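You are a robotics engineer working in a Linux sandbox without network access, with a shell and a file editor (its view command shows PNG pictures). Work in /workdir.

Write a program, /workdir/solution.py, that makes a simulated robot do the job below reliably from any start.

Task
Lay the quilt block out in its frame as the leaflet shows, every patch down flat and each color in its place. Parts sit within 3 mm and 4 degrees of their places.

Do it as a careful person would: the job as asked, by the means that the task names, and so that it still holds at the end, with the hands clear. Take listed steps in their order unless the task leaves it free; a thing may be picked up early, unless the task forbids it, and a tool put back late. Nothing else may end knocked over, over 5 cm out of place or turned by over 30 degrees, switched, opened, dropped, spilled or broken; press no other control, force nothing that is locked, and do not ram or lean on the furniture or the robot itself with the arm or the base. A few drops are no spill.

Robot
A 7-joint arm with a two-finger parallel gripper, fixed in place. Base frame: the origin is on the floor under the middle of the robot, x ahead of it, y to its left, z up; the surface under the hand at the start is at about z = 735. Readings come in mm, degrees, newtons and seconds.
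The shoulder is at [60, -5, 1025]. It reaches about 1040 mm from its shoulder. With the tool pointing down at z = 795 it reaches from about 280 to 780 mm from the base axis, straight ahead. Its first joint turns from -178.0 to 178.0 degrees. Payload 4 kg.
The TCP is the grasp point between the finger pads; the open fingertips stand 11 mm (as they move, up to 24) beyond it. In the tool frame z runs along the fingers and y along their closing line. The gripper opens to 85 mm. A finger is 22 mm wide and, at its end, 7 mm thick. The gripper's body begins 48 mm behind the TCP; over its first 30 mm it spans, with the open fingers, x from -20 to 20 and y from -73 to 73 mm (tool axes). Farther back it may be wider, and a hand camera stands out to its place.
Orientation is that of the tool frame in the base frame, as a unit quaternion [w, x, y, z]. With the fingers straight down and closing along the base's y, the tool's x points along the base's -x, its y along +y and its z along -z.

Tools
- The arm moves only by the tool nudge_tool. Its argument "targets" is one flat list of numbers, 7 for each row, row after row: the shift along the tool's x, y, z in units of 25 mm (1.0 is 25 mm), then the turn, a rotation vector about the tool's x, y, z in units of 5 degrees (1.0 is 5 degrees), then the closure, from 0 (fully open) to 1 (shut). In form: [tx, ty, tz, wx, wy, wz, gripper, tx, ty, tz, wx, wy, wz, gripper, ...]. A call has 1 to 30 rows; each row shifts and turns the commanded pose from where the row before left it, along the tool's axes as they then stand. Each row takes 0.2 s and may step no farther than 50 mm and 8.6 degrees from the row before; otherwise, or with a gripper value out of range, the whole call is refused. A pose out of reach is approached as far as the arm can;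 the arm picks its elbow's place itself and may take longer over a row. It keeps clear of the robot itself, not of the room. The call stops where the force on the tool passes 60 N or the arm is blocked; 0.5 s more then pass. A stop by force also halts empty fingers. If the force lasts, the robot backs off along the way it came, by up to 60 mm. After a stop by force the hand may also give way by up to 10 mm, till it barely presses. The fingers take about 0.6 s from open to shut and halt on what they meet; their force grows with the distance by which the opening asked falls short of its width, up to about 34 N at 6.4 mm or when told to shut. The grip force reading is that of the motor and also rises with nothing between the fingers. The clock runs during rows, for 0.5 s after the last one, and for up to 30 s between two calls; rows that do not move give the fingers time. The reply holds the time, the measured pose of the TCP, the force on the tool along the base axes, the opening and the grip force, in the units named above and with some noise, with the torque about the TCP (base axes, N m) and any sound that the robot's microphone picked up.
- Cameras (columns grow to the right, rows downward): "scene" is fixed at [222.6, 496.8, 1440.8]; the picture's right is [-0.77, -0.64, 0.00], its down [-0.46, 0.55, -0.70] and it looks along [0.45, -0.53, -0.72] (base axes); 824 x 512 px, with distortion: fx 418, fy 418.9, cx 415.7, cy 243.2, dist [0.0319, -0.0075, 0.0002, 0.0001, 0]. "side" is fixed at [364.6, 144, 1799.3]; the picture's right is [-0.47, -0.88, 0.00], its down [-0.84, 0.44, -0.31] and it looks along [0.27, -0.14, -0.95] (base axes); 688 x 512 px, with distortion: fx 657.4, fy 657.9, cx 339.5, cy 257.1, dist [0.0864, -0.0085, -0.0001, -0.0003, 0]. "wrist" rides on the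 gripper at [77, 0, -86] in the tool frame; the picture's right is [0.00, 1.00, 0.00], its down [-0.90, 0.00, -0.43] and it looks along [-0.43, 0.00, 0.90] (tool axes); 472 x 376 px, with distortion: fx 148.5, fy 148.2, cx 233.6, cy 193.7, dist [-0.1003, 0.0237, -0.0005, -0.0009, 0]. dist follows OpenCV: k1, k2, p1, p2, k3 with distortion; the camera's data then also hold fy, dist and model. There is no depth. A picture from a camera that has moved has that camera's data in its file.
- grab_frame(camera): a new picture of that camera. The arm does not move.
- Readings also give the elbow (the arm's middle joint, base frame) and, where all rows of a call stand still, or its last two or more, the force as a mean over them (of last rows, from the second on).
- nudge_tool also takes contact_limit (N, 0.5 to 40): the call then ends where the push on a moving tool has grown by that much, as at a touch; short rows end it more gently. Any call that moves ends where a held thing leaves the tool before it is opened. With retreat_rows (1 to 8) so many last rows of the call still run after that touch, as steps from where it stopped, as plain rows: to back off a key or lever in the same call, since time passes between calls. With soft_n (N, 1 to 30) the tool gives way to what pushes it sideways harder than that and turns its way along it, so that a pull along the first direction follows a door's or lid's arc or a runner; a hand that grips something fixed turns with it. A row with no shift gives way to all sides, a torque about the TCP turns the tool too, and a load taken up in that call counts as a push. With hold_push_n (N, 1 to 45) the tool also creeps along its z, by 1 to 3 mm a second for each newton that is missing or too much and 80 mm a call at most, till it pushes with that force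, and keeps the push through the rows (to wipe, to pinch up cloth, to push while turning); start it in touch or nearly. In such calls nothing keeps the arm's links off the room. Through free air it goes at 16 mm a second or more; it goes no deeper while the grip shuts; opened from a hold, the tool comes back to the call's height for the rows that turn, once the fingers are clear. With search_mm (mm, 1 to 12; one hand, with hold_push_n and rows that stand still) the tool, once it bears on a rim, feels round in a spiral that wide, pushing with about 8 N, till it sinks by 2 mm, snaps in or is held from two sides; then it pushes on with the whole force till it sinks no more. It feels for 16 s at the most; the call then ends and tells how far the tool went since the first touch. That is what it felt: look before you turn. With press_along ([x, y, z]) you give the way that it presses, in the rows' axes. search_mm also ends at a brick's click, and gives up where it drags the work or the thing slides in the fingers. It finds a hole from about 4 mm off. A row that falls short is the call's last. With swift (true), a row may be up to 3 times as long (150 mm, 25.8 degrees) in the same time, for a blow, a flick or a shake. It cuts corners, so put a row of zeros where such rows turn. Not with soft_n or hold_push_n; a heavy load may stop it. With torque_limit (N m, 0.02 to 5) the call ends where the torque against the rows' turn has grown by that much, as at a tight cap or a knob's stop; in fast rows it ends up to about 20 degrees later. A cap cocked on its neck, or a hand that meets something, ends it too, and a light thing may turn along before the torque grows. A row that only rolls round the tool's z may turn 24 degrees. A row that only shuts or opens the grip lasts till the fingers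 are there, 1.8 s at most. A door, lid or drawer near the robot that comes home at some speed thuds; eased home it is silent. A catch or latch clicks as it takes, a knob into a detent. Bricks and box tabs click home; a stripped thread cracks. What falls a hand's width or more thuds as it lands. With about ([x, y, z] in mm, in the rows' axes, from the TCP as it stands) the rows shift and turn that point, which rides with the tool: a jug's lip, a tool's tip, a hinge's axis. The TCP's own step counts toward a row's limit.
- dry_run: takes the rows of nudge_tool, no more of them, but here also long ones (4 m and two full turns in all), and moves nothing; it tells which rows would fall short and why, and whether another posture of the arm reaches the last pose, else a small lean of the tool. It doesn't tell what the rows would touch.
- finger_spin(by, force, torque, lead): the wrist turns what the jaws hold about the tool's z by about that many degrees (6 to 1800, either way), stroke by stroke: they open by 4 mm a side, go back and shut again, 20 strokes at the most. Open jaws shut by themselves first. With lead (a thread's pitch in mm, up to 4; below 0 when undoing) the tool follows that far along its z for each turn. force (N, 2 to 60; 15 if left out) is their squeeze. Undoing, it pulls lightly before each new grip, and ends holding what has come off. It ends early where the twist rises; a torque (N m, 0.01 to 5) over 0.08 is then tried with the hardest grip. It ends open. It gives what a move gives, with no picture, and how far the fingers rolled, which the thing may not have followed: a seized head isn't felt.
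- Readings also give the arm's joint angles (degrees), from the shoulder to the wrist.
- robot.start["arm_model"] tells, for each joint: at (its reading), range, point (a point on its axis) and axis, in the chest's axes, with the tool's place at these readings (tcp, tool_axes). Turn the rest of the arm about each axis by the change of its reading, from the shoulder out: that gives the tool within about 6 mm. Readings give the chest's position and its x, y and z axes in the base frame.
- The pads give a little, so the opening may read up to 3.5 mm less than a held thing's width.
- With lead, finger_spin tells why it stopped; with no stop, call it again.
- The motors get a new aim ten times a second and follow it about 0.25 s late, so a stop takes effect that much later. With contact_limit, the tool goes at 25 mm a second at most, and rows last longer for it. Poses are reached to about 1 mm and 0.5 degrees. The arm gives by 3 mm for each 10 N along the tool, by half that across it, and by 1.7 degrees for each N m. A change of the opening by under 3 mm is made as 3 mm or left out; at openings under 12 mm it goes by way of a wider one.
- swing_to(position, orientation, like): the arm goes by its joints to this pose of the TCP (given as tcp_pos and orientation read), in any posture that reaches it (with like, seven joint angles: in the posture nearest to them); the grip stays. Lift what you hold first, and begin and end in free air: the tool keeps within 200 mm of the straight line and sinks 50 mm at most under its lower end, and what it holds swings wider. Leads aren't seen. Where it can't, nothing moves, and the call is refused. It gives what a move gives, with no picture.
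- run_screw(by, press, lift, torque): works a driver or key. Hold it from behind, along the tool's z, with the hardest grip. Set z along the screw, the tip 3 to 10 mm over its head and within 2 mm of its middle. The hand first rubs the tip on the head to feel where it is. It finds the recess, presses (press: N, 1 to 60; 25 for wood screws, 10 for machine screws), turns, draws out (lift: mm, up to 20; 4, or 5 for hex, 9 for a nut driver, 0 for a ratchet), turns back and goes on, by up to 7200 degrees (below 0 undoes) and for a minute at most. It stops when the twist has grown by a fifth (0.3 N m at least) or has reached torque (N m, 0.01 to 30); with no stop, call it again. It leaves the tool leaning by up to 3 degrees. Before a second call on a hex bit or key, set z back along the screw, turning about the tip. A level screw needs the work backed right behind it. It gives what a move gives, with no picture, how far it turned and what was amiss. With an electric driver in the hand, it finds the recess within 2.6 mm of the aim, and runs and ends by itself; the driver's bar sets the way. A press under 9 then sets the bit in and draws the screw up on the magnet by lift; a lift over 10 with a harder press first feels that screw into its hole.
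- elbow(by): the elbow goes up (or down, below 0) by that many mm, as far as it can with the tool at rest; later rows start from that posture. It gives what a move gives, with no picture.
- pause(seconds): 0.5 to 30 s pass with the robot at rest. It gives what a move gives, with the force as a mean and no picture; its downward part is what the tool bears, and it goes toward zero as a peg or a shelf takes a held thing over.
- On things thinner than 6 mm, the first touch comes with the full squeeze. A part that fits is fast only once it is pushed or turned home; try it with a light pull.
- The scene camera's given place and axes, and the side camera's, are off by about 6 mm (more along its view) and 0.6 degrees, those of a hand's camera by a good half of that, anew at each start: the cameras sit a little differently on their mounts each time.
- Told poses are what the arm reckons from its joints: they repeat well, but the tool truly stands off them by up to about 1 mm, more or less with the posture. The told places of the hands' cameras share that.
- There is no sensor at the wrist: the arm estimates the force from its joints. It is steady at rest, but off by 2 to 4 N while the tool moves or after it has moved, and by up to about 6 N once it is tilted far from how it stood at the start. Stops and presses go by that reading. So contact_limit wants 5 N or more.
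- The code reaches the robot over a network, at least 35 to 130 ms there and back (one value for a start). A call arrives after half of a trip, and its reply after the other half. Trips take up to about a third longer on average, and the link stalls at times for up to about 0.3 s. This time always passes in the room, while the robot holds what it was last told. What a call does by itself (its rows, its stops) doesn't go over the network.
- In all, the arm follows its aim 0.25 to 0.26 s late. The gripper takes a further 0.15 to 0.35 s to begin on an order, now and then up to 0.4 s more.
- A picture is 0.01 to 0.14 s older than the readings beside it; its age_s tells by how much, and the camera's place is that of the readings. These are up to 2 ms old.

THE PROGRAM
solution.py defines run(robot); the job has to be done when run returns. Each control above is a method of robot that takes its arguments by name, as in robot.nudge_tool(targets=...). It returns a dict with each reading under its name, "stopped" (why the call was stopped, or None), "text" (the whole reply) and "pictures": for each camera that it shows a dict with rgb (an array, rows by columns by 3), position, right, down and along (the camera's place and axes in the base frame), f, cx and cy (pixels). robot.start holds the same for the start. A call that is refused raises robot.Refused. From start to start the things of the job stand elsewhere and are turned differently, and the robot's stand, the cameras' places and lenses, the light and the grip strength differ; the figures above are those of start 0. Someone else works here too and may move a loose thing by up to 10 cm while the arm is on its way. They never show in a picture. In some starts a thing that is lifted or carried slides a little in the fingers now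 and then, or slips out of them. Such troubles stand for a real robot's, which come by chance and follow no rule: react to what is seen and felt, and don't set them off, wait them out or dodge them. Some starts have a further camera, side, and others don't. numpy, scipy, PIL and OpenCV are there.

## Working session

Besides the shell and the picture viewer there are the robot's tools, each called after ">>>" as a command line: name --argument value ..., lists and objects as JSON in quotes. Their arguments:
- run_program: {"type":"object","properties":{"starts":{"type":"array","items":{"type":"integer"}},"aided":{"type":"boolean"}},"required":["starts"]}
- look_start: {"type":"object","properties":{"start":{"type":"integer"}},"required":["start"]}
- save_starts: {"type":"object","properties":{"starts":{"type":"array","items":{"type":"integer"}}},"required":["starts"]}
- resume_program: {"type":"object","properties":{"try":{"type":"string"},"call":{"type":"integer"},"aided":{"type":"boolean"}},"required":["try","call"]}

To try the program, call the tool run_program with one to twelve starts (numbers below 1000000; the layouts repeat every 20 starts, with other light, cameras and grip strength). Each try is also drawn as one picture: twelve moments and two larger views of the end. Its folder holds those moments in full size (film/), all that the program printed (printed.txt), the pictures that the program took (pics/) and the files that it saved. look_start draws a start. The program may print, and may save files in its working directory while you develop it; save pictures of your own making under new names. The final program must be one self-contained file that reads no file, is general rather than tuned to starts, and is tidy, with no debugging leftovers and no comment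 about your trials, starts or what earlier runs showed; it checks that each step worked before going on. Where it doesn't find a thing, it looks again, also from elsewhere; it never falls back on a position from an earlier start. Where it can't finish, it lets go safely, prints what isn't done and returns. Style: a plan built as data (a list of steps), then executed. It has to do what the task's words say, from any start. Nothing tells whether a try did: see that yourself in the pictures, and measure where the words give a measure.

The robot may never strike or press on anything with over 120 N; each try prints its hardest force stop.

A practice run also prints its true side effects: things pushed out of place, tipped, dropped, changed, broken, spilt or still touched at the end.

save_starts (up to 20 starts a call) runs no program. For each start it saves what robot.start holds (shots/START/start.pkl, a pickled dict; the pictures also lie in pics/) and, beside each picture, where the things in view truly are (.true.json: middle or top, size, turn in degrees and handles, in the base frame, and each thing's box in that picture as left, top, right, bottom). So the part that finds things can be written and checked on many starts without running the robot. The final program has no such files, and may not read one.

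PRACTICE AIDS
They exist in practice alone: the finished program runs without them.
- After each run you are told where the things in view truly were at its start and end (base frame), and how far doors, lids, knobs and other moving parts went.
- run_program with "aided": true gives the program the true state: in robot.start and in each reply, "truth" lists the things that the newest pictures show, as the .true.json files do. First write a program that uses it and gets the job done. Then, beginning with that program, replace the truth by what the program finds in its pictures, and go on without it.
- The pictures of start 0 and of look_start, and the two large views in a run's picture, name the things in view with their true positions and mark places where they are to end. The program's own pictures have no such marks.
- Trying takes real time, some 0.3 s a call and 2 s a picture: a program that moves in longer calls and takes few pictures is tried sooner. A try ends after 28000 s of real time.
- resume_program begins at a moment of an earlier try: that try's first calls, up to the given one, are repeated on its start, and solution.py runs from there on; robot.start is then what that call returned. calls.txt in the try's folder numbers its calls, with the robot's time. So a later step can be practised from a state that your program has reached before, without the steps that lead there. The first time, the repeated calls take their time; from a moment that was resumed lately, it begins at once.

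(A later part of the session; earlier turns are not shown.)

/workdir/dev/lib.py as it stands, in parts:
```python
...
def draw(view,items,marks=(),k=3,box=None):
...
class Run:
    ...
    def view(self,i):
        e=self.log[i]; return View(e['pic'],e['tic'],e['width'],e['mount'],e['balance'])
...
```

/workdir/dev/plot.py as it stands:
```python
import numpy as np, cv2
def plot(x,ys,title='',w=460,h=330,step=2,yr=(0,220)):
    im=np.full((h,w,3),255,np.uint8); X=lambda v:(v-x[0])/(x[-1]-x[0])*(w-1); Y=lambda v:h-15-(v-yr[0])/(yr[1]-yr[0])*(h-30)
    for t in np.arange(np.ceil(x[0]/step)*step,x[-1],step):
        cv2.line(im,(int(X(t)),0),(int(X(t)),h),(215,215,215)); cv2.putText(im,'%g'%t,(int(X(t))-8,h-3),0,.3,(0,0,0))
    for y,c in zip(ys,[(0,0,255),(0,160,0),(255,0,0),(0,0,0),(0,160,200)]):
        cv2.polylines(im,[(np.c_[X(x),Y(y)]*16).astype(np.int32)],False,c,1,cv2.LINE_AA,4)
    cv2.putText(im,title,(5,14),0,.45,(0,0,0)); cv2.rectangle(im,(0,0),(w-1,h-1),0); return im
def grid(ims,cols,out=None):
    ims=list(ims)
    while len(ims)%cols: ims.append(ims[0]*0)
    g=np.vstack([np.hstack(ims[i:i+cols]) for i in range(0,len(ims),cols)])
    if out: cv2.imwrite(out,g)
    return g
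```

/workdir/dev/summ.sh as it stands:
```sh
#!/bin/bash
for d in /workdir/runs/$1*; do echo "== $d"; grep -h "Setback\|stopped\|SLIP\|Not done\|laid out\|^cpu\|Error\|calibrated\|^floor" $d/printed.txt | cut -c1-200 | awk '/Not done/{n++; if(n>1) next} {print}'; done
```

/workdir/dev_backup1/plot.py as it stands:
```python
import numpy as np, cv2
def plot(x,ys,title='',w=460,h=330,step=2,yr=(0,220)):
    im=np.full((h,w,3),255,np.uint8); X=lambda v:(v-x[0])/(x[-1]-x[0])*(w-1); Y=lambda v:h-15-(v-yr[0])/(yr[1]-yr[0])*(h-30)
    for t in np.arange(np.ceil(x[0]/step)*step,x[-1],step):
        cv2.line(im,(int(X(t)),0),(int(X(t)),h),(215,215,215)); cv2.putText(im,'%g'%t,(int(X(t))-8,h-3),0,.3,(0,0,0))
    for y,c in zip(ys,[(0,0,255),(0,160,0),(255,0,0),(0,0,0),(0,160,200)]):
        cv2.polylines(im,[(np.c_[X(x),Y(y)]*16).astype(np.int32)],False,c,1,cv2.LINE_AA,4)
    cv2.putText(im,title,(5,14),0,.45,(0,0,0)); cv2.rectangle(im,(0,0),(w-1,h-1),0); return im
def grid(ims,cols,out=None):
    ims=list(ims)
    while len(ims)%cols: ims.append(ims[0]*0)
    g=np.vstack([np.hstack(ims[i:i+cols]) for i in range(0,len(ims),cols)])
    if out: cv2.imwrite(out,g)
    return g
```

```bash
cd /workdir/dev; cat p5_job.py
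```

```text
# ---------------------------------------------------------------- the leaflet

Slot = namedtuple("Slot", "name kind quarter")
CORNERS, SIDES = ("far left", "near left", "near right", "far right"), ("far", "left", "near", "right")

LEAFLET = [                                             # its steps 2 to 6; its top is the far side
    ("corner square", CORNERS, ("teal", "pink", "teal", "pink")),
    ("arch", SIDES, ("navy",) * 4),
    ("curve", SIDES, ("cream",) * 4),
    ("triangle", CORNERS, ("pink", "teal", "pink", "teal")),
    ("large square", ("middle",), ("yellow",)),
]
STAGES = [[Slot(f"{place} {colour} {shape}", Kind(shape, colour), quarter)
           for quarter, (place, colour) in enumerate(zip(places, colours))] for shape, places, colours in LEAFLET]
SLOTS = [slot for stage in STAGES for slot in stage]
SPREAD = {"corner square": 0.7, "arch": 0.7, "curve": 0.9, "triangle": 0.85, "large square": 0.0}
SNUG = {"corner square": 0.3, "arch": 0.3}              # how far these are pushed on against the rim
TOLERANCE, TURN_TOLERANCE = 3.0, 4.0


def place_of(slot, spread=0.0):
    """A patch's pose in the frame; spread moves it outward, into the play along the rim."""
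    shape = SHAPES[slot.kind.shape]
    return pose(yaw=90 * slot.quarter) @ pose(*(shape.knob + spread * shape.outward), THICK)


def goal_of(slot):
    """Where a patch is put: a little outward, which leaves room for those that follow."""
    return place_of(slot, SPREAD[slot.kind.shape])


def offset(shape, T, ref):
    """The level distance and the turn between two poses of a patch."""
    return np.linalg.norm(T[:2, 3] - ref[:2, 3]), abs(wrap(yaw_of(T) - yaw_of(ref), shape.period))


def rise(shape, T):
    """How far the highest point of a patch at this pose in the frame is over where it should be."""
    return apply(T, at_height(shape.outline, 0))[:, 2].max() - THICK


def level(T, z):
    return pose(T[0, 3], T[1, 3], z, yaw_of(T))


def in_place(slot, T, margin=0.0):
    distance, angle = offset(SHAPES[slot.kind.shape], T, place_of(slot))
    return distance < TOLERANCE - margin and angle < TURN_TOLERANCE - margin


def crowding(slot, T):
    """How far a patch at this pose in the frame reaches beyond its goal into others' room."""
    shape, goal = SHAPES[slot.kind.shape], goal_of(slot)
    points, normals = shape.pieces[:, ::8].reshape(-1, 3), shape.normals.repeat(2, axis=0)
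    relative = np.linalg.inv(goal) @ T
    moved = apply(relative @ pose(yaw=wrap(yaw_of(relative), shape.period) - yaw_of(relative)), points) - points
    return (moved * normals).sum(1)[normals[:, :2] @ shape.outward < 0.1].max() * shape.outward.any()


# ---------------------------------------------------------------- the job

Patch = namedtuple("Patch", "kind pose")
Hold = namedtuple("Hold", "grip goal home lifted")      # its pose in the hand and in the frame to be
LOOK_HEIGHT = 168.0                                     # of the camera over the mat
LYING = (6, 6, 0.3, 0.1, 0.1, 6)                        # how far a fit may leave its prior
LOOSE = (6, 6, 6, 6, 6, 6)


def around(point, half):
    return point[0] - half, point[0] + half, point[1] - half, point[1] + half


def fit_askew(views, shape, rough, others):
    """Fits a patch that may lie higher than its rough pose, or tilted."""
    tilts = [(0, 0, 0), (20, 0, 0), (-20, 0, 0), (0, 20, 0), (0, -20, 0)]
    starts = [shifted(rough @ turned(tilt), [0, 0, up]) for up in range(-18, 28, 9) for tilt in tilts]
    return max((fit_patch(views, shape, T, (10, 10, 10, 15, 15, 12), (8, 5, 3, 2), others) for T in starts),
               key=lambda fit: fit.count * fit.share)


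class Job:
    def __init__(self, robot):
        self.robot, self.arm = robot, Arm(robot)
        self.tool_in_camera = np.linalg.inv(camera_pose(robot.start["pictures"]["wrist"])) @ self.arm.pose
        self.mount, self.balance = np.zeros(9), np.ones(3)
        self.frame = pose(z=TABLE + 23)                 # the middle of its floor
        self.frame_lost = False
        self.loose = []                                 # patches still to lay
        self.laid = {}                                  # slot: pose in the frame
        self.held = None

    # ---- looking

    @property
    def mat(self):
        return self.frame[2, 3] - FLOOR

    def look(self):
        picture = self.robot.grab_frame(camera="wrist")["pictures"]["wrist"]
        return View(picture, self.tool_in_camera, self.arm.width, self.mount, self.balance)

    def look_down(self, point, height=LOOK_HEIGHT, turn=0.0):
        """A picture from straight above the point, or from as near to that as the arm reaches."""
        camera = np.linalg.inv(self.tool_in_camera)[:3, 3]
        yaw = self.arm.bearing(np.asarray(point, float)) + 180 + turn
        tool = tool_pose(point[0], point[1], self.mat + height, yaw) @ pose(-camera[0], 0, -camera[2])
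        while self.arm.overreach(tool) > 0:
            tool = shifted(tool, 5 * unit((self.arm.shoulder - tool[:3, 3]) * [1, 1, 0]))
        self.travel(tool)
        return self.look()

    def travel(self, target):
        """Goes to the target over the tops of all knobs."""
        here, safe = self.arm.aim, self.mat + THICK + TIP_GAP + FINGER_REACH + CRUISE
        first = [raised(here, safe - here[2, 3])] if here[2, 3] < safe - 8 else []
        self.arm.move(*first, target)

    def patches_laid(self, but=None):
        return [(SHAPES[slot.kind.shape], self.frame @ T) for slot, T in self.laid.items() if slot != but]

    def patches_known(self, but=None):
        return self.patches_laid() + [(SHAPES[p.kind.shape], p.pose) for p in self.loose if p is not but]

    def others(self, patches=()):
        return Others(self.frame, list(patches))

    def obstacles(self, but):
        """The rim and the knobs of all other patches, as rows of x, y, z and radius."""
        rows = [[*apply(T, np.array([0, 0, z])), KNOB_RADIUS]
                for _, T in self.patches_known(but) for z in (KNOB_HEIGHT / 2, KNOB_HEIGHT)]
        rim = apply(self.frame, RIM_EDGE[:, ::4].reshape(-1, 3))
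        return np.array(rows + [[*point, 0.0] for point in rim])

    def over_frame(self, T, margin=0.0):
        return np.abs((np.linalg.inv(self.frame) @ T)[:2, 3]).max() < OUTER + margin

    # ---- the frame

    def search_frame(self, floors):
        """Looks over the work area from ever new places until the frame is seen."""
        for point in [(640, 0), (640, 250), (640, -250), (480, 0), (480, 300), (480, -300), (760, 0)]:
            view = self.look_down(point, 320)
            view.image *= np.float32(grey_balance(view, TopView(view, self.mat, WORK_AREA, 10).points))
            found, score = find_frame(view, floors)
            if score > 0.45:
                self.frame = found
                fit = fit_frame(view, found, (10, 10, 0.3 + np.ptp(floors) / 6, 0.2, 0.2, 5), (6, 4, 2), self.patches_laid())
                if fit.count > 25:
                    return fit.pose
        raise Setback("the frame is not to be seen")

    def calibrate(self):
        """Finds the frame and adjusts the camera's mount and colours to it."""
        self.arm.fingers(READY_OPENING)
        self.frame = self.search_frame(TABLE + np.arange(-22, 70, 15))
        x, y, z = self.frame[:3, 3]
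        views = []
        for height, turn in ((130, 0), (60, 100), (45, 30), (60, -40), (50, -110)):
            self.travel(tool_pose(x, y, z + height, self.arm.bearing(self.frame[:3, 3]) + 180 + turn))
            views.append(self.look())
        mount, frame, share = calibrate(views, self.frame)
        if share < 0.85:
            raise Setback("the frame's seams are not clear in the pictures")
        self.balance = self.balance * grey_balance(views[0], apply(frame, RIM_EDGE * [1.25, 1.25, 0] - [0, 0, FLOOR]))
        self.mount, self.frame = mount, frame
        print('calibrated', mount.round(3), frame[:3, 3].round(2), difference(frame, pose())[3:].round(2), share, self.balance)  # DEV

    def feel_floor(self):
        """Touches the frame's floor: its height is the one thing that the camera cannot settle."""
        self.find_frame_again()
        x, y, z = self.frame[:3, 3]
        above = tool_pose(x, y, z + FINGER_REACH + 12, self.arm.bearing(self.frame[:3, 3]) + 180)
        self.arm.fingers(2 * KNOB_RADIUS + 2)
        self.travel(raised(above, 35))
        self.track_frame(self.look())
        self.arm.move(above)
        touched = self.arm.feel(raised(above, -22), 1.5)
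        change = self.arm.pose[2, 3] - FINGER_REACH - z
        self.arm.move(raised(above, 30))
        self.arm.fingers(READY_OPENING)
        if not touched or abs(change) > 8:
            raise Setback("the frame's floor is not where it was seen")
        self.frame = raised(self.frame, change)
        self.mount[:3] -= change * self.tool_in_camera[:3, 2]
        print('floor', change, self.frame[2, 3], self.mount[:3])  # DEV

    def find_frame_again(self):
        if self.frame_lost:
            self.frame = level(self.search_frame([self.frame[2, 3]]), self.frame[2, 3])
            self.track_frame(self.look_down(self.frame[:2, 3], 200), slack=4)
            self.frame_lost = False

    def track_frame(self, view, others=(), slack=1):
        """The frame's pose as this view has it, which takes out the arm's error there."""
        sigma = (0.6 * slack, 0.6 * slack, 0.4, 0.1, 0.1, 0.3 * slack)
        fit = fit_frame(view, self.frame, sigma, (4 + slack, 2), self.patches_laid() + list(others))
        print('    frame', difference(fit.pose, self.frame).round(2), round(fit.share, 2), fit.count, fit.expected)  # DEV
        if fit.share < 0.5 and fit.expected >= 6:
            self.frame_lost = True
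            raise Setback("the frame is not where it was")
        change = difference(fit.pose, self.frame)
        self.frame = shifted(self.frame, change[:3] * [1, 1, 0], change[3:] * [0, 0, 1])
        return fit.pose

    # ---- finding patches

    def missing(self):
        """The kinds of patch that are still needed but whose places are not known."""
        return Counter(s.kind for s in SLOTS if s not in self.laid) - Counter(p.kind for p in self.loose)

    def accept(self, seen):
        """Takes the best of these (quality, patch) sightings for the patches that are missing."""
        for _, patch in sorted(seen, key=lambda item: -item[0]):
            apart = all(np.linalg.norm(patch.pose[:2, 3] - T[:2, 3]) > 18 for _, T in self.patches_known())
            if apart and patch.kind in self.missing():
                self.loose.append(patch)

    def spot_on_mat(self, view, kind):
        for score, T in find_patches(view, kind, self.mat + THICK, around(view.eye, 260))[:10]:
            if not self.over_frame(T, 8):
                fit = fit_patch([view], SHAPES[kind.shape], T, LYING, (4, 2), self.others())
                if score > 0.4 and fit.share > 0.75 and fit.count >= 7:
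                    yield score + fit.share, Patch(kind, fit.pose)

    def spot_astray(self, view, kind):
        """Sightings of a patch that may lie in the frame or on other things."""
        for up in (4, FLOOR + 4):
            found = find_patches(view, kind, self.mat + THICK + up, around(view.eye, 220), self.patches_known(), 12)
            for score, T in found[:4]:
                print('      astray', kind, up, score, T[:3, 3], yaw_of(T))  # DEV
                if (up > FLOOR) == self.over_frame(T, 8):
                    yield score - np.linalg.norm(T[:2, 3] - view.eye[:2]) / 2000, Patch(kind, T)

    def survey(self):
        """Finds the patches that are still to be laid, looking from more places while any is missing."""
        self.loose, views, seen = [], [], []
        kinds = list(self.missing())
        spots = [(15, 290), (15, -290), (15, 0), (-130, -330), (-130, 0), (-130, 330), (110, 400), (110, -400)]
        if self.arm.aim[1, 3] < self.frame[1, 3]:
            spots = [(x, -y) for x, y in spots]
        for spot in spots:
            views.append(self.look_down(self.frame[:2, 3] + spot, 260))
            seen += [sighting for kind in kinds for sighting in self.spot_on_mat(views[-1], kind)]
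            self.loose = []
            self.accept(seen)
            if self.missing() and len(views) in (3, 6, 8):
                least = 0.4 if len(views) == 3 else 0.25
                self.accept([sighting for kind in self.missing() for view in views
                             for sighting in self.spot_astray(view, kind) if sighting[0] > least])
            if not self.missing():
                break
        for k, T in sorted(self.loose, key=lambda i: i[0]): print('  loose', ' '.join(k), T[:3, 3].round(1), round(yaw_of(T), 1))  # DEV

    def lies_near_goal(self, slot, T):
        """Whether a patch at this pose lies flat in the frame, a short slide from its goal."""
        shape, here = SHAPES[slot.kind.shape], np.linalg.inv(self.frame) @ T
        distance, angle = offset(shape, here, goal_of(slot))
        return distance < 6 and angle < 6 and abs(rise(shape, here)) < 2

    def plan_move(self, slot, patch, T):
        shape = SHAPES[slot.kind.shape]
        goals = [self.frame @ goal_of(slot) @ pose(yaw=spin) for spin in range(0, 360, shape.period)]
        if self.lies_near_goal(slot, T):
            goals = [min(goals, key=lambda goal: abs(wrap(yaw_of(goal) - yaw_of(T))))]
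        return plan_grasp(self.arm, shape, T, goals, self.obstacles(patch))

    def choose(self, slot):
        """The patch for this slot: one that has strayed, else what suits all slots of its kind best."""
        if slot.kind in self.missing():
            self.survey()
        patches = [patch for patch in self.loose if patch.kind == slot.kind]
        slots = [s for s in SLOTS if s.kind == slot.kind and s not in self.laid]
        if not patches:
            raise Setback("no such patch is to be seen")
        strays = [patch for patch in patches if patch.pose[2, 3] > self.mat + THICK + 2]
        if strays:
            return min(strays, key=lambda patch: np.linalg.norm((patch.pose - self.frame @ goal_of(slot))[:2, 3]))
        costs = np.array([[self.plan_move(s, patch, patch.pose).cost for patch in patches] for s in slots])
        costs[slots.index(slot)] -= 1000
        rows, columns = linear_sum_assignment(costs)
        return patches[columns[list(rows).index(slots.index(slot))]]

    def examine(self, slot, patch):
        """Looks at a patch from above and from the grasping side. Gives its pose and the grasp."""
        shape, others, z = SHAPES[slot.kind.shape], self.others(self.patches_known(patch)), patch.pose[2, 3]
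        views = [self.look_down(patch.pose[:2, 3], z - THICK - self.mat + LOOK_HEIGHT)]
        found = find_patches(views[0], slot.kind, z, around(patch.pose[:2, 3], 100), others.patches, 12)
        found = [T for _, T in found if np.linalg.norm(T[:2, 3] - patch.pose[:2, 3]) < 25]
        if not found:
            raise Setback("the patch is no longer where it was")
        rough = fit_patch(views, shape, found[0], LYING, (4, 2), others).pose
        grasp = self.plan_move(slot, patch, rough)
        self.travel(raised(rough @ np.linalg.inv(grasp.grip), CRUISE))
        views.append(self.look())
        fit = fit_patch(views, shape, rough, LOOSE, (5, 3, 2), others)
        print('  examine', fit.pose[:3, 3], round(tilt_of(fit.pose), 1), round(fit.share, 2), fit.count)  # DEV
        if fit.share < 0.7:
            fit = fit_askew(views, shape, rough, others)
            print('  askew', fit.pose[:3, 3], round(tilt_of(fit.pose), 1), round(fit.share, 2), fit.count)  # DEV
        if min(fit_patch([view], shape, fit.pose, (0.3,) * 6, (2,), others).share for view in views) < 0.4:
            raise Setback("the patch has moved")
        T, ground = fit.pose, self.frame[2, 3] if self.over_frame(fit.pose) else self.mat
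        if -4 < T[2, 3] - THICK - ground < 2 and tilt_of(T) < 7:
            T = fit_patch(views, shape, level(T, ground + THICK), LYING, (3, 2), others).pose
        if np.abs(difference(T, rough)).max() > 2:
            grasp = self.plan_move(slot, patch, T)
        print('  grasp', round(grasp.cost, 1), 'lean', round(tilt_of(grasp.grip)), 'twist', self.arm.twist(self.arm.aim).round(), 'at', T[:3, 3], 'from above', difference(T, rough))  # DEV
        return T, grasp

    # ---- moving a patch

    def take(self, slot, patch):
        """Grips the patch by its knob."""
        T, grasp = self.examine(slot, patch)
        tool, goal = T @ np.linalg.inv(grasp.grip), np.linalg.inv(self.frame) @ grasp.goal
        above = shifted(tool, 24 * T[:3, 2])
        self.arm.move(*([raised(above, CRUISE - 24)] if tilt_of(T) > 1 else []), above)
        if self.arm.feel(tool, 4.0):
            raise Setback("the fingers met something on their way down")
        self.arm.fingers(0)
        print('  width', self.arm.width, difference(self.arm.pose, tool))  # DEV
        if not self.arm.holds_knob():
            raise Setback("the fingers did not find the knob")
        grip = np.linalg.inv(self.arm.pose) @ T
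        grip[1, 3] = 0.0
        self.held = Hold(grip, goal, T, not all(self.lies_near_goal(slot, seen) for seen in (T, patch.pose)))

    def follow_slip(self, view, shape):
        """Corrects the grip if the view shows the held patch clearly shifted or turned in the fingers."""
        prior, heading = view.tool @ self.held.grip, heading_of(view.tool)
        still, moved = [fit_patch([view], shape, prior, sigma, reaches, self.others(), False, heading=heading)
                        for sigma, reaches in (((0.3, 0.3, 0.1, 0.1, 0.1, 0.2), (2,)), ((4, 0.5, 0.1, 0.1, 0.1, 8), (7, 4, 2)))]
        ax = np.kron(np.eye(2), pose(yaw=-heading)[:3, :3])  # DEV
        print('    held still', (ax @ difference(still.pose, prior))[[0, 1, 5]], round(still.share, 2), still.count, 'moved', (ax @ difference(moved.pose, prior))[[0, 1, 5]], round(moved.share, 2), moved.count)  # DEV
        if moved.share > max(0.7, still.share + 0.25):
            print('    SLIP')  # DEV
            self.held = self.held._replace(grip=np.linalg.inv(view.tool) @ moved.pose)

    def frame_under_hand(self, view, shape):
        return self.track_frame(view, [(shape, view.tool @ self.held.grip)])

    def lower(self, slot):
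        """Lowers the held patch into free room beside its goal. Gives the frame's pose as the hand has it."""
        shape, goal = SHAPES[slot.kind.shape], self.held.goal
        room, blocked = Room([(SHAPES[s.kind.shape], T) for s, T in self.laid.items()]), []
        self.travel(raised(self.frame @ room.entry(shape, goal, blocked) @ np.linalg.inv(self.held.grip), CRUISE - FLOOR))
        view = self.look()
        self.follow_slip(view, shape)
        frame = self.frame_under_hand(view, shape)
        for seated in (1.3, 1.5, 1.8, 2.0):
            entry = room.entry(shape, goal, blocked)
            tool = frame @ entry @ np.linalg.inv(self.held.grip)
            self.arm.move(raised(tool, 10), step=12)
            self.arm.feel(raised(tool, -3), 1.5)
            here = np.linalg.inv(frame) @ self.arm.pose @ self.held.grip
            print('  touch', 'entry', (entry - goal)[:2, 3], room.clearance(shape, entry).round(2), 'off', difference(here, entry), room.clearance(shape, here).round(2))  # DEV
            if here[2, 3] < THICK + seated:
                return frame
            blocked.append(here)
            self.arm.move(raised(self.arm.aim, 8))
            if here[2, 3] > THICK + 2 and room.clearance(shape, here) > 2:
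                break
        self.put_back()
        raise Setback("the patch does not go down")

    def slide(self, slot, frame):
        """Slides the held patch just over the floor to its goal and lets go."""
        push = place_of(slot, SNUG.get(slot.kind.shape, 0.0)) - place_of(slot)
        here, goal = self.arm.pose @ self.held.grip, frame @ shifted(self.held.goal, push[:3, 3])
        tool = level(goal, 0) @ np.linalg.inv(level(here, 0)) @ self.arm.pose
        self.arm.move(raised(self.arm.pose, 1.2), raised(tool, 0.7), step=1.5)
        self.laid[slot] = level(np.linalg.inv(frame) @ self.arm.pose @ self.held.grip, THICK)
        print('  slid', difference(self.laid[slot], self.held.goal), 'z', (self.arm.pose - tool)[2, 3].round(2))  # DEV
        self.release()

    def release(self):
        self.arm.fingers(READY_OPENING - 3)
        self.held = None
        self.arm.move(raised(self.arm.aim, CRUISE - FLOOR), step=15)
        self.arm.fingers(READY_OPENING)

    def put_back(self):
        """Sets the held patch down where it came from, or else on the nearest free part of the mat."""
        home = self.held.home
        if self.over_frame(home, 8) or tilt_of(home) > 1:
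            taken = np.concatenate([apply(self.frame, RIM_EDGE[:, 4] * [k, k, 1]) for k in (0.5, 1)]
                                   + [apply(T, shape.pieces[:, 4]) for shape, T in self.patches_known()])[:, :2]
            spots = self.frame[:2, 3] + np.mgrid[-100:61:10, -400:401:10].reshape(2, -1).T
            room = np.linalg.norm(spots[:, None] - taken, axis=-1).min(1)
            spot = spots[np.argmax(np.minimum(room, 75) - 0.01 * np.linalg.norm(spots - home[:2, 3], axis=1))]
            home = pose(*spot, self.mat + THICK, yaw_of(self.arm.aim @ self.held.grip))
        tool = home @ np.linalg.inv(self.held.grip)
        self.travel(raised(tool, CRUISE))
        self.arm.move(raised(tool, 25))
        self.arm.feel(raised(tool, -4), 2.0)
        self.release()

    def check(self, slot):
        """Measures a laid patch from where the hand is and from straight above. Gives how far it stands up."""
        shape, T = SHAPES[slot.kind.shape], self.laid[slot]
        views = [self.look(), self.look_down(apply(self.frame, T[:3, 3]), LOOK_HEIGHT + FLOOR)]
        seen = self.track_frame(views[1])
        for view in views:
            view.anchor(seen, self.frame)
        others = self.others(self.patches_laid(slot))
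        flat = fit_patch(views, shape, self.frame @ T, LYING, (5, 3, 2), others)
        free = fit_patch(views, shape, flat.pose, (6, 6, 4, 2, 2, 6), (3, 2), others)
        here, freely = [np.linalg.inv(self.frame) @ fit.pose for fit in (flat, free)]
        print('  check', difference(here, T)[[0, 1, 5]], round(flat.share, 2), 'free', difference(free.pose, flat.pose)[2:5], round(free.share, 2), 'rise %.1f' % rise(shape, freely), 'OFF', difference(here, place_of(slot))[:2], np.round(offset(shape, here, place_of(slot)), 2), 'crowd', round(crowding(slot, here), 2))  # DEV
        if max(flat.share, free.share) < 0.5:
            del self.laid[slot]
            raise Setback("the patch is not where it was put")
        self.laid[slot] = level(here, THICK)
        return rise(shape, freely) if free.count >= flat.count else 0.0

    def strike_off(self, slot, up):
        self.loose.append(Patch(slot.kind, raised(self.frame @ self.laid.pop(slot), up if up > 3 else 0)))

    def lay(self, slot):
        """Lays one patch, and corrects it while it crowds the others, stands up or is near its limits."""
        if slot in self.laid:
            return
        print(slot.name)  # DEV
        self.find_frame_again()
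        for crowd, height, margin in ((0.9, 3.0, 0.7), (1.1, 3.5, 0.7), (1.4, 4.5, 0.5), (np.inf, 4.5, 0.3)):
            if not self.held:
                patch = self.choose(slot)
                self.loose = [other for other in self.loose if other is not patch]
                self.take(slot, patch)
            if tilt_of(self.held.home) > 1:
                self.put_back()
                raise Setback("the patch lay askew and has to be taken anew")
            self.slide(slot, self.lower(slot) if self.held.lifted
                       else self.frame_under_hand(self.look(), SHAPES[slot.kind.shape]))
            up = self.check(slot)
            if in_place(slot, self.laid[slot], margin) and crowding(slot, self.laid[slot]) < crowd and up < height:
                return
            self.strike_off(slot, up)
        raise Setback("the patch does not stay in its place")

    def inspect(self):
        """Looks over all laid patches, measures the doubtful ones closely and strikes off those that are out."""
        self.find_frame_again()
        view = self.look_down(self.frame[:2, 3] + (20, 0), 220)
        view.anchor(self.track_frame(view), self.frame)
        doubtful = []
        for slot, T in self.laid.items():
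            shape = SHAPES[slot.kind.shape]
            fit = fit_patch([view], shape, self.frame @ T, LYING, (4, 2), self.others(self.patches_laid(slot)))
            here = np.linalg.inv(self.frame) @ fit.pose
            print('  inspect %-30s' % slot.name, difference(here, T)[[0, 1, 5]], round(fit.share, 2), fit.count, 'OFF', difference(here, place_of(slot))[:2], np.round(offset(shape, here, place_of(slot)), 2))  # DEV
            if fit.share < 0.5 or not in_place(slot, level(here, THICK), 0.6):
                doubtful.append(slot)
        for slot in doubtful:
            self.look_down(apply(self.frame, self.laid[slot][:3, 3]) + [-30, 0, 0], LOOK_HEIGHT - 20)
            up = self.check(slot)
            if up > 4.5 or not in_place(slot, self.laid[slot], 0.3):
                self.strike_off(slot, up)
                raise Setback(f"the {slot.name} is out of place")

    def clear(self):
        """Lets go of what the hand still holds and takes it clear of the work."""
        if self.held:
            self.put_back()
        self.travel(raised(self.arm.aim, max(0.0, self.mat + 160 - self.arm.aim[2, 3])))

    def recover(self):
        """After a setback: opens a hand that holds nothing, and takes it up into free air."""
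        if not (self.held and self.arm.holds_knob()):
            self.held = None
            self.arm.fingers(READY_OPENING)
        elif not self.held.lifted:
            self.release()


# ---------------------------------------------------------------- the plan

Step = namedtuple("Step", "name action arguments")
TRIES = 8


def make_plan():
    plan = [Step("find the frame", Job.calibrate, ()), Step("feel the frame's floor", Job.feel_floor, ()),
            Step("find the patches", Job.survey, ())]
    for stage in STAGES:
        plan += [Step(f"lay the {slot.name}", Job.lay, (slot,)) for slot in stage]
        plan.append(Step(f"inspect the block after each {stage[0].kind.shape} is laid", Job.inspect, ()))
    return plan


def execute(job, plan):
    """Runs the steps in order, going back to any patch that was struck off. Gives the steps left."""
    failures, index = Counter(), 0
    while index < len(plan) and failures[index] < TRIES:
        try:
            if failures:
                job.recover()
            plan[index].action(job, *plan[index].arguments)
            index += 1
        except (Setback, job.robot.Refused) as setback:
            print(f"Setback in '{plan[index].name}': {setback}")
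            failures[index] += 1
            index = next((i for i, step in enumerate(plan[:index])
                          if step.action is Job.lay and step.arguments[0] not in job.laid), index)
    return plan[index:]


def run(robot):
    job = Job(robot)
    left = execute(job, make_plan())
    for action in (job.recover, job.clear):
        try:
            action()
        except (Setback, robot.Refused) as setback:
            print(f"Setback in clearing the hand: {setback}")
    for step in left:
        print("Not done:", step.name)
    if not left:
        print("The quilt block is laid out.")
```

```bash
cd /workdir/dev; cat hook.py lib.py; ls /workdir /workdir/runs
```

```text
# DEV hook
import pickle as _pk, time as _tm, sys as _sys
np.set_printoptions(suppress=True, linewidth=250, precision=2)
_LOG = []
def _mid(shape, T):
    o = shape.outline; c = (o.max(0) + o.min(0)) / 2
    return apply(T, np.array([c[0], c[1], 6.5]))
def _truth_of(truth, shape, T):
    c = _mid(shape, T)
    ts = [t for t in truth if shape.name in t['name']]
    if not ts: return 'none'
    t = min(ts, key=lambda t: np.linalg.norm(np.array(t['centre']) - c))
    return '%s yaw %.1f tilt %s' % (np.array(t['centre']) - c, wrap(t['yaw'] - yaw_of(T), 90), t['tilt'])
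def _look2(self):
    r = self.robot.grab_frame(camera="wrist")
    v = View(r["pictures"]["wrist"], self.tool_in_camera, self.arm.width, self.mount, self.balance)
    f = _sys._getframe(1); names = []; shape = f.f_locals.get('shape')
    while f and len(names) < 4: names.append(f.f_code.co_name); f = f.f_back
    truth = r.get('truth')
    _LOG.append(dict(pic=v.picture, width=self.arm.width, mount=self.mount.copy(), balance=self.balance.copy(), tic=self.tool_in_camera, frame=self.frame.copy(), laid={s.name: T for s, T in self.laid.items()}, loose=[(tuple(p.kind), p.pose) for p in self.loose], who=names, truth=truth, held=self.held and tuple(self.held), shape=shape and shape.name, t=r.get('t')))
    print('    [pic %d]' % (len(_LOG) - 1), end='')
    if truth and self.held and shape: print(' TRUE held', _truth_of(truth, shape, v.tool @ self.held.grip), end='')
    return v
Job.look = _look2
_FITS = []
_fit_patch = fit_patch
def fit_patch(views, shape, prior, sigma, reaches, others, knob=True, **options):
    fit = _fit_patch(views, shape, prior, sigma, reaches, others, knob, **options)
    ids = [[i for i, e in enumerate(_LOG) if e['pic'] is v.picture][0] for v in views]
    _FITS.append(dict(ids=ids, shape=shape.name, prior=prior, sigma=sigma, reaches=reaches, frame=others.frame, others=[(s.name, T) for s, T in others.patches], knob=knob, options=options, fit=tuple(fit), who=_sys._getframe(1).f_code.co_name))
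    return fit
_send = Arm.send
def _send2(self, poses, **options):
    r = _send(self, poses, **options)
    if r and 'as much as was asked' not in r: print('    stopped:', r[:300], self.pose[:3, 3], self.width)
    return r
Arm.send = _send2
_run = run
def run(robot):
    t = _tm.process_time(); w = _tm.time()
    try: _run(robot)
    finally:
        _pk.dump(dict(log=_LOG, fits=_FITS), open('log.pkl', 'wb')); print('cpu', _tm.process_time() - t, 'wall', _tm.time() - w)
import pickle,json,glob,os,sys,time
D=os.path.dirname(os.path.abspath(__file__))
for f in sorted(glob.glob(D+'/p[0-9]_*.py')): exec(compile(open(f).read(),f,'exec'))
from plot import plot,grid
np.set_printoptions(suppress=True,linewidth=200,precision=2)
TIC=None
def tool_in_cam():
    T=np.eye(4); a=np.array([-.4305,0,.9026]); T[:3,:3]=np.array([[0,1,0],np.cross(a,[0,1,0]),a]).T; T[:3,3]=[76.8,0,-86.2]; return np.linalg.inv(T)
def draw(view,items,marks=(),k=3,box=None):
    im=cv2.resize(np.clip(view.image[:,:,::-1]*1.3,0,255).astype(np.uint8),None,fx=k,fy=k,interpolation=cv2.INTER_CUBIC)
    f=lambda uv:(((uv+.5)*k-.5)*16).astype(np.int32)
    for sh,T in items:
        cv2.polylines(im,[f(view.project(apply(T,at_height(sh.outline,0))))],True,(0,255,0),1,cv2.LINE_AA,4)
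        a=np.linspace(0,6.283,24); cv2.polylines(im,[f(view.project(apply(T,at_height(np.c_[np.cos(a),np.sin(a)]*KNOB_RADIUS,KNOB_HEIGHT))))],True,(0,255,0),1,cv2.LINE_AA,4)
    for m in marks:
        for t in m.targets: cv2.circle(im,tuple(int(v) for v in f(t)),28,(0,0,255),-1,cv2.LINE_AA,4)
    if box: im=im[box[1]*k:box[3]*k,box[0]*k:box[2]*k]
    return im
class Run:
    def __init__(self,name):
        d=pickle.load(open(glob.glob(f'/workdir/runs/{name}*/log.pkl')[0],'rb')); self.log,self.fits=d['log'],d['fits']
    def view(self,i):
        e=self.log[i]; return View(e['pic'],e['tic'],e['width'],e['mount'],e['balance'])
    def fits_of(self,i,who=None):
        return [f for f in self.fits if i in f['ids'] and (who is None or f['who']==who)]
def crop(view,sh,T,half=55,k=4,items=None,marks=()):
    c=view.project(T[:3,3]).round().astype(int)
    im=draw(view,[(sh,T)] if items is None else items,marks,k)
    im=cv2.copyMakeBorder(im,half*k,half*k,half*k,half*k,0)
    c=np.clip(c,0,[471,375])
    return im[c[1]*k:(c[1]+2*half)*k,c[0]*k:(c[0]+2*half)*k].copy()
def others_of(f): return Others(f['frame'],[(SHAPES[n],T) for n,T in f['others']])
byname={s.name:s for s in SLOTS}
def anchored(R,i,also=()):
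    v=R.view(i); F=R.log[i]['frame']; laid=[(SHAPES[byname[n].kind.shape],F@T) for n,T in R.log[i]['laid'].items()]
    f=fit_frame(v,F,(.6,.6,.4,.1,.1,.3),(5,2),laid); ch=difference(f.pose,F); F2=shifted(F,ch[:3]*[1,1,0],ch[3:]*[0,0,1])
    vs=[v]+[R.view(j) for j in also]
    for w in vs: w.anchor(f.pose,F2)
    return vs,F2
/workdir:
dev
dev_backup1
pics
runs
shots
solution.py
start0
v

/workdir/runs:
002_start0
003_start0
004_start0
005_start0
006_start1
006_start2
007_start1
007_start3
007_start4
007_start5
007_start6
007_start7
```

```bash
cd /workdir/dev; ./summ.sh 007; grep -n "near cream curve" -A40 ../runs/007_start1/printed.txt | cut -c1-230 | head -70
```

```text
== /workdir/runs/007_start1
    [pic 0]    [pic 1]    [pic 2]    [pic 3]    [pic 4]    [pic 5]calibrated [-1.1  -0.62 -0.28  0.14  0.03  0.04  0.   -0.64 -0.26] [630.29  -0.57 760.2 ] [-0.08  0.01 -0.  ] 0.9842857142857143 [1. 1
floor -1.7047256186228879 758.5 [-1.1  -1.35  1.26]
    SLIP
    SLIP
Setback in 'lay the left cream curve': the patch does not go down
    [pic 71]Setback in 'lay the near cream curve': the patch is no longer where it was
    [pic 78]Setback in 'lay the near cream curve': the patch is no longer where it was
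Setback in 'lay the near cream curve': the patch has moved
    [pic 93]Setback in 'lay the near cream curve': the patch is no longer where it was
    [pic 100]Setback in 'lay the near cream curve': the patch is no longer where it was
    [pic 107]Setback in 'lay the near cream curve': the patch is no longer where it was
Setback in 'lay the near cream curve': the patch has moved
    [pic 122]Setback in 'lay the near cream curve': the patch is no longer where it was
Not done: lay the near cream curve
cpu 142.39698639099998 wall 650.3497018814087
== /workdir/runs/007_start3
    [pic 0]    [pic 1]    [pic 2]    [pic 3]    [pic 4]    [pic 5]calibrated [ 1.44 -2.16 -1.07  0.11 -0.01 -0.04  0.   -0.62 -0.44] [630.09   0.09 751.6 ] [ 0.02 -0.04  0.65] 0.9843971631205674 [1.02
floor 6.597397590260812 758.2 [ 1.44  0.69 -7.02]
Setback in 'lay the right navy arch': the patch does not go down
    [pic 81]Setback in 'lay the right cream curve': the patch is no longer where it was
Setback in 'lay the right cream curve': no such patch is to be seen
Setback in 'lay the right cream curve': no such patch is to be seen
Setback in 'lay the right cream curve': no such patch is to be seen
Setback in 'lay the right cream curve': no such patch is to be seen
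Setback in 'lay the right cream curve': no such patch is to be seen
Setback in 'lay the right cream curve': no such patch is to be seen
Setback in 'lay the right cream curve': no such patch is to be seen
Not done: lay the right cream curve
cpu 209.03611898 wall 774.3253803253174
== /workdir/runs/007_start4
    [pic 0]    [pic 1]    [pic 2]    [pic 3]    [pic 4]    [pic 5]calibrated [ 0.59 -3.22 -1.58  0.   -0.06 -0.04  0.   -0.58 -0.35] [630.26   0.08 760.7 ] [-0.   -0.01 -0.1 ] 0.9817415730337079 [0.98
floor -2.3039178535175324 758.4 [ 0.6  -4.21  0.5 ]
The quilt block is laid out.
cpu 16.428008822000002 wall 451.96484899520874
== /workdir/runs/007_start5
    [pic 0]    [pic 1]    [pic 2]    [pic 3]    [pic 4]    [pic 5]calibrated [-0.69  2.65  1.21  0.12 -0.1  -0.03  0.   -0.7  -0.47] [629.28   0.3  756.31] [-0.    0.14 -0.06] 0.9925705794947994 [0.99
floor 1.8890530398151668 758.2 [-0.68  3.46 -0.5 ]
Setback in 'lay the near left pink corner square': the fingers did not find the knob
    SLIP
The quilt block is laid out.
cpu 32.843543567000005 wall 495.7283184528351
== /workdir/runs/007_start6
    [pic 0]    [pic 1]    [pic 2]    [pic 3]    [pic 4]    [pic 5]calibrated [ 1.36 -1.04 -0.49 -0.12  0.13  0.03  0.   -0.68 -0.3 ] [631.06   0.05 762.27] [ 0.03 -0.03 -0.15] 0.9856527977044476 [1.03
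floor -3.76678276932887 758.5 [ 1.35 -2.66  2.92]
    stopped: stopped in row 8: the held thing left the tool; the commanded pose is now the measured one [590.7 180.6 827.5] 0.0
Setback in 'lay the near cream curve': stopped in row 8: the held thing left the tool; the commanded pose is now the measured one
    SLIP
    stopped: stopped in row 11: the held thing left the tool; the commanded pose is now the measured one [659.  -98.4 828.8] 0.0
Setback in 'lay the middle yellow large square': stopped in row 11: the held thing left the tool; the commanded pose is now the measured one
The quilt block is laid out.
cpu 21.228985866000002 wall 516.5136473178864
== /workdir/runs/007_start7
    [pic 0]    [pic 1]    [pic 2]    [pic 3]    [pic 4]    [pic 5]calibrated [-3.73 -3.46 -1.57 -0.12 -0.23 -0.02  0.   -0.62 -0.39] [626.82  -3.68 758.13] [0.06 0.08 1.24] 0.9832167832167832 [1.03 1.
floor 0.36922672547439106 758.5 [-3.73 -3.3  -1.91]
    stopped: stopped in row 15: the held thing left the tool; the commanded pose is now the measured one [699.9  64.7 826.9] 0.0
Setback in 'lay the far left teal corner square': stopped in row 15: the held thing left the tool; the commanded pose is now the measured one
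    stopped: stopped in row 4: the held thing left the tool; the commanded pose is now the measured one [ 755.3 -215.2  827.3] 0.0
Setback in 'lay the left navy arch': stopped in row 4: the held thing left the tool; the commanded pose is now the measured one
    SLIP
    SLIP
    SLIP
Setback in 'lay the middle yellow large square': the patch does not go down
The quilt block is laid out.
cpu 28.077315897 wall 565.3810937404633
156:near cream curve
157-    [pic 66]    [pic 67]  examine [ 595.48 -215.5   749.13] 0.1 1.0 55
158-  grasp 3.2 lean 0 twist -151.0 at [ 595.47 -215.48  749.27] from above [-0.02 -0.01 -0.27  0.01 -0.   -0.01]
159-  width 12.4 [ 0.23 -0.12 -0.17 -0.11 -0.01 -0.39]
160-    [pic 68] TRUE held [-0.81  0.2  -0.08] yaw 0.3 tilt 0    held still [ 0.66 -0.03 -0.03] 0.8 8 moved [1.06 0.13 0.1 ] 0.8 8
161-    frame [-0.13 -0.22 -0.02  0.03 -0.05  0.05] 0.99 83 84
162-  touch entry [ 4.25 -1.25] 2.4 off [ 0.83  0.12  0.34 -0.05 -0.08  0.05] 2.6
163-  slid [ 0.43  0.38 -0.    0.   -0.    0.17] z 0.6
164-    [pic 69]    [pic 70]    frame [-0.14  0.06 -0.12  0.06 -0.05  0.02] 1.0 75 75
165-  check [ 0.29 -0.07 -1.74] 0.94 free [ 0.02 -0.54  1.89] 0.94 rise 0.5 OFF [-0.17  0.31] [0.35 1.58] crowd 2.2
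166:    [pic 71]Setback in 'lay the near cream curve': the patch is no longer where it was
167:near cream curve
168-    [pic 72]    [pic 73]    [pic 74]      astray Kind(shape='curve', colour='cream') 4 0.29834515 [561.28  -4.6  753.5 ] 180.0
169-      astray Kind(shape='curve', colour='cream') 4 0.26881695 [511.28  30.4  753.5 ] 0.0
170-      astray Kind(shape='curve', colour='cream') 18.0 0.29790968 [563.78  -4.6  767.5 ] 180.0
171-      astray Kind(shape='curve', colour='cream') 18.0 0.297407 [518.78  32.9  767.5 ] 0.0
172-    [pic 75]    [pic 76]    [pic 77]      astray Kind(shape='curve', colour='cream') 4 0.29834515 [561.28  -4.6  753.5 ] 180.0
173-      astray Kind(shape='curve', colour='cream') 4 0.26881695 [511.28  30.4  753.5 ] 0.0
174-      astray Kind(shape='curve', colour='cream') 18.0 0.29790968 [563.78  -4.6  767.5 ] 180.0
175-      astray Kind(shape='curve', colour='cream') 18.0 0.297407 [518.78  32.9  767.5 ] 0.0
176-      astray Kind(shape='curve', colour='cream') 4 0.27170163 [568.38  -1.91 753.5 ] 180.0
177-      astray Kind(shape='curve', colour='cream') 18.0 0.25652447 [563.38   3.09 767.5 ] 180.0
178-  loose curve cream [595.5 213.9 749.5] -2.0
179-  loose curve cream [563.8  -4.6 767.5] 180.0
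180-  loose large square yellow [ 742.  -360.6  749.5] 49.0
181-  loose triangle pink [ 544.8 -330.6  749.5] -2.0
182-  loose triangle pink [ 524.9 -400.8  749.5] -178.0
183-  loose triangle teal [545.4 329.7 749.5] -93.1
184-  loose triangle teal [665.9 324.6 749.5] 1.9
185:    [pic 78]Setback in 'lay the near cream curve': the patch is no longer where it was
186:near cream curve
187-    [pic 79]    [pic 80]    [pic 81]      astray Kind(shape='curve', colour='cream') 4 0.3233447 [512.07  30.9  753.5 ] 0.0
188-      astray Kind(shape='curve', colour='cream') 4 0.3069569 [559.57  -6.6  753.5 ] 180.0
189-      astray Kind(shape='curve', colour='cream') 18.0 0.31971133 [564.57  -9.1  767.5 ] 180.0
190-      astray Kind(shape='curve', colour='cream') 18.0 0.30423802 [519.57  30.9  767.5 ] 0.0
191-    [pic 82]    [pic 83]    [pic 84]      astray Kind(shape='curve', colour='cream') 4 0.3233447 [512.07  30.9  753.5 ] 0.0
192-      astray Kind(shape='curve', colour='cream') 4 0.3069569 [559.57  -6.6  753.5 ] 180.0
193-      astray Kind(shape='curve', colour='cream') 18.0 0.31971133 [564.57  -9.1  767.5 ] 180.0
194-      astray Kind(shape='curve', colour='cream') 18.0 0.30423802 [519.57  30.9  767.5 ] 0.0
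195-      astray Kind(shape='curve', colour='cream') 4 0.28661662 [566.67  -2.49 753.5 ] 180.0
196-      astray Kind(shape='curve', colour='cream') 18.0 0.2617633 [564.17  -2.49 767.5 ] 180.0
197-  loose curve cream [595.4 215.2 749.5] -2.3
198-  loose curve cream [564.6  -9.1 767.5] 180.0
199-  loose large square yellow [ 742.  -360.9  749.5] 49.0
200-  loose triangle pink [ 544.9 -331.   749.5] -1.9
201-  loose triangle pink [ 524.5 -401.5  749.5] -178.1
202-  loose triangle teal [545.2 329.8 749.5] -93.2
203-  loose triangle teal [665.5 324.3 749.5] 1.9
204-    [pic 85]    [pic 86]  examine [551.44  14.9  767.34] 7.7 0.23 11
205-  askew [553.26  14.86 775.19] 22.0 0.46 21
206:Setback in 'lay the near cream curve': the patch has moved
207:near cream curve
208-    [pic 87]    [pic 88]    [pic 89]      astray Kind(shape='curve', colour='cream') 4 0.30597425 [560.68  -2.1  753.5 ] 180.0
209-      astray Kind(shape='curve', colour='cream') 4 0.2742557 [510.68  30.4  753.5 ] 0.0
210-      astray Kind(shape='curve', colour='cream') 4 0.22588299 [510.68  95.4  753.5 ] 0.0
211-      astray Kind(shape='curve', colour='cream') 18.0 0.30156273 [565.68  -4.6  767.5 ] 180.0
212-      astray Kind(shape='curve', colour='cream') 18.0 0.30060124 [518.18  32.9  767.5 ] 0.0
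213-    [pic 90]    [pic 91]    [pic 92]      astray Kind(shape='curve', colour='cream') 4 0.30597425 [560.68  -2.1  753.5 ] 180.0
214-      astray Kind(shape='curve', colour='cream') 4 0.2742557 [510.68  30.4  753.5 ] 0.0
215-      astray Kind(shape='curve', colour='cream') 4 0.22588299 [510.68  95.4  753.5 ] 0.0
216-      astray Kind(shape='curve', colour='cream') 18.0 0.30156273 [565.68  -4.6  767.5 ] 180.0
217-      astray Kind(shape='curve', colour='cream') 18.0 0.30060124 [518.18  32.9  767.5 ] 0.0
218-      astray Kind(shape='curve', colour='cream') 4 0.2924359 [567.37  -2.3  753.5 ] 180.0
219-      astray Kind(shape='curve', colour='cream') 18.0 0.27515894 [564.87  -2.3  767.5 ] 180.0
220-  loose curve cream [595.8 215.1 749.5] -2.3
221-  loose curve cream [565.7  -4.6 767.5] 180.0
222-  loose large square yellow [ 742.4 -361.   749.5] 49.1
223-  loose triangle pink [ 545.1 -330.8  749.5] -1.9
224-  loose triangle pink [ 525.1 -400.6  749.5] -178.0
225-  loose triangle teal [665.4 324.5 749.5] 1.8
```

```bash
cd /workdir/dev; grep -n "^right cream curve" -A28 ../runs/007_start3/printed.txt | cut -c1-230 | head -40
```

```text
176:right cream curve
177-    [pic 76]    [pic 77]  examine [594.48 215.9  748.58] 0.4 0.96 54
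178-  grasp 0.3 lean 0 twist -23.0 at [594.53 215.93 748.87] from above [ 0.04 -0.19 -0.33  0.02  0.    0.04]
179-  width 12.4 [ 0.67 -0.22  0.43 -0.    0.45 -0.26]
180-    [pic 78] TRUE held [-0.03  0.03 -0.4 ] yaw -0.9 tilt 0    held still [ 0.33 -0.06  0.06] 0.91 10 moved [ 0.51 -0.19  0.24] 0.82 9
181-    frame [-0.25 -0.    0.01 -0.02  0.01 -0.04] 1.0 18 18
182-  touch entry [-0.25  3.75] 1.6 off [ 0.07  0.28 -0.75  0.04  0.17 -0.23] 1.4
183-  slid [ 0.17 -0.47  0.    0.   -0.   -0.23] z 0.5
184-    [pic 79]    [pic 80]    frame [-0.27 -0.58  0.13 -0.   -0.09  0.01] 1.0 61 61
185-  check [ 0.45  1.02 -0.22] 0.94 free [-1.33 -1.66 -0.13] 0.92 rise -1.8 OFF [ 0.63 -0.35] [0.72 0.46] crowd 0.98
186-    [pic 81]Setback in 'lay the right cream curve': the patch is no longer where it was
187:right cream curve
188-    [pic 82]    [pic 83]    [pic 84]      astray Kind(shape='curve', colour='cream') 4 0.2233769 [ 841.49 -116.26  753.2 ] -174.00000000000003
189-      astray Kind(shape='curve', colour='cream') 18.0 0.26484522 [828.99 -98.76 767.2 ] 174.0
190-      astray Kind(shape='curve', colour='cream') 18.0 0.2611162 [ 831.49 -121.26  767.2 ] 180.0
191-      astray Kind(shape='curve', colour='cream') 18.0 0.23528227 [855.09 123.58 767.2 ] 162.0
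192-      astray Kind(shape='curve', colour='cream') 4 0.26195922 [510.01  31.34 753.2 ] 0.0
193-      astray Kind(shape='curve', colour='cream') 18.0 0.283285 [520.01  31.34 767.2 ] 0.0
194-    [pic 85]    [pic 86]    [pic 87]      astray Kind(shape='curve', colour='cream') 4 0.2233769 [ 841.49 -116.26  753.2 ] -174.00000000000003
195-      astray Kind(shape='curve', colour='cream') 18.0 0.26484522 [828.99 -98.76 767.2 ] 174.0
196-      astray Kind(shape='curve', colour='cream') 18.0 0.2611162 [ 831.49 -121.26  767.2 ] 180.0
197-      astray Kind(shape='curve', colour='cream') 18.0 0.23528227 [855.09 123.58 767.2 ] 162.0
198-      astray Kind(shape='curve', colour='cream') 4 0.26195922 [510.01  31.34 753.2 ] 0.0
199-      astray Kind(shape='curve', colour='cream') 18.0 0.283285 [520.01  31.34 767.2 ] 0.0
200-    [pic 88]    [pic 89]      astray Kind(shape='curve', colour='cream') 4 0.2233769 [ 841.49 -116.26  753.2 ] -174.00000000000003
201-      astray Kind(shape='curve', colour='cream') 18.0 0.26484522 [828.99 -98.76 767.2 ] 174.0
202-      astray Kind(shape='curve', colour='cream') 18.0 0.2611162 [ 831.49 -121.26  767.2 ] 180.0
203-      astray Kind(shape='curve', colour='cream') 18.0 0.23528227 [855.09 123.58 767.2 ] 162.0
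204-      astray Kind(shape='curve', colour='cream') 4 0.26195922 [510.01  31.34 753.2 ] 0.0
205-      astray Kind(shape='curve', colour='cream') 18.0 0.283285 [520.01  31.34 767.2 ] 0.0
206-  loose large square yellow [ 743.2 -358.   749.2] 49.5
207-  loose triangle pink [ 545.6 -328.7  749.2] -1.1
208-  loose triangle pink [ 526.4 -398.8  749.2] -177.3
209-  loose triangle teal [664.2 326.  749.2] 2.7
210-  loose triangle teal [544.2 331.2 749.2] -92.3
211-Setback in 'lay the right cream curve': no such patch is to be seen
212:right cream curve
213-    [pic 90]    [pic 91]    [pic 92]      astray Kind(shape='curve', colour='cream') 18.0 0.24015427 [853.91 120.59 767.2 ] 162.0
214-      astray Kind(shape='curve', colour='cream') 18.0 0.22631954 [843.91  90.59 767.2 ] 162.0
215-      astray Kind(shape='curve', colour='cream') 4 0.23747662 [ 843.93 -116.04  753.2 ] 180.0
```

```bash
cd /workdir/dev; cat > t22.py <<'E'
from lib import *
R=Run('007_start1'); R3=Run('007_start3')
ims=[]
for r,i in ((R,71),(R,73),(R3,81),(R3,83)):
    v=r.view(i); ims.append(draw(v,[],k=2))
cv2.imwrite('/workdir/v/a.png',np.vstack([np.hstack(ims[:2]),np.hstack(ims[2:])]))
E
python3 t22.py; cat plot.py
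```

```text
import numpy as np, cv2
def plot(x,ys,title='',w=460,h=330,step=2,yr=(0,220)):
    im=np.full((h,w,3),255,np.uint8); X=lambda v:(v-x[0])/(x[-1]-x[0])*(w-1); Y=lambda v:h-15-(v-yr[0])/(yr[1]-yr[0])*(h-30)
    for t in np.arange(np.ceil(x[0]/step)*step,x[-1],step):
        cv2.line(im,(int(X(t)),0),(int(X(t)),h),(215,215,215)); cv2.putText(im,'%g'%t,(int(X(t))-8,h-3),0,.3,(0,0,0))
    for y,c in zip(ys,[(0,0,255),(0,160,0),(255,0,0),(0,0,0),(0,160,200)]):
        cv2.polylines(im,[(np.c_[X(x),Y(y)]*16).astype(np.int32)],False,c,1,cv2.LINE_AA,4)
    cv2.putText(im,title,(5,14),0,.45,(0,0,0)); cv2.rectangle(im,(0,0),(w-1,h-1),0); return im
def grid(ims,cols,out=None):
    ims=list(ims)
    while len(ims)%cols: ims.append(ims[0]*0)
    g=np.vstack([np.hstack(ims[i:i+cols]) for i in range(0,len(ims),cols)])
    if out: cv2.imwrite(out,g)
    return g
```

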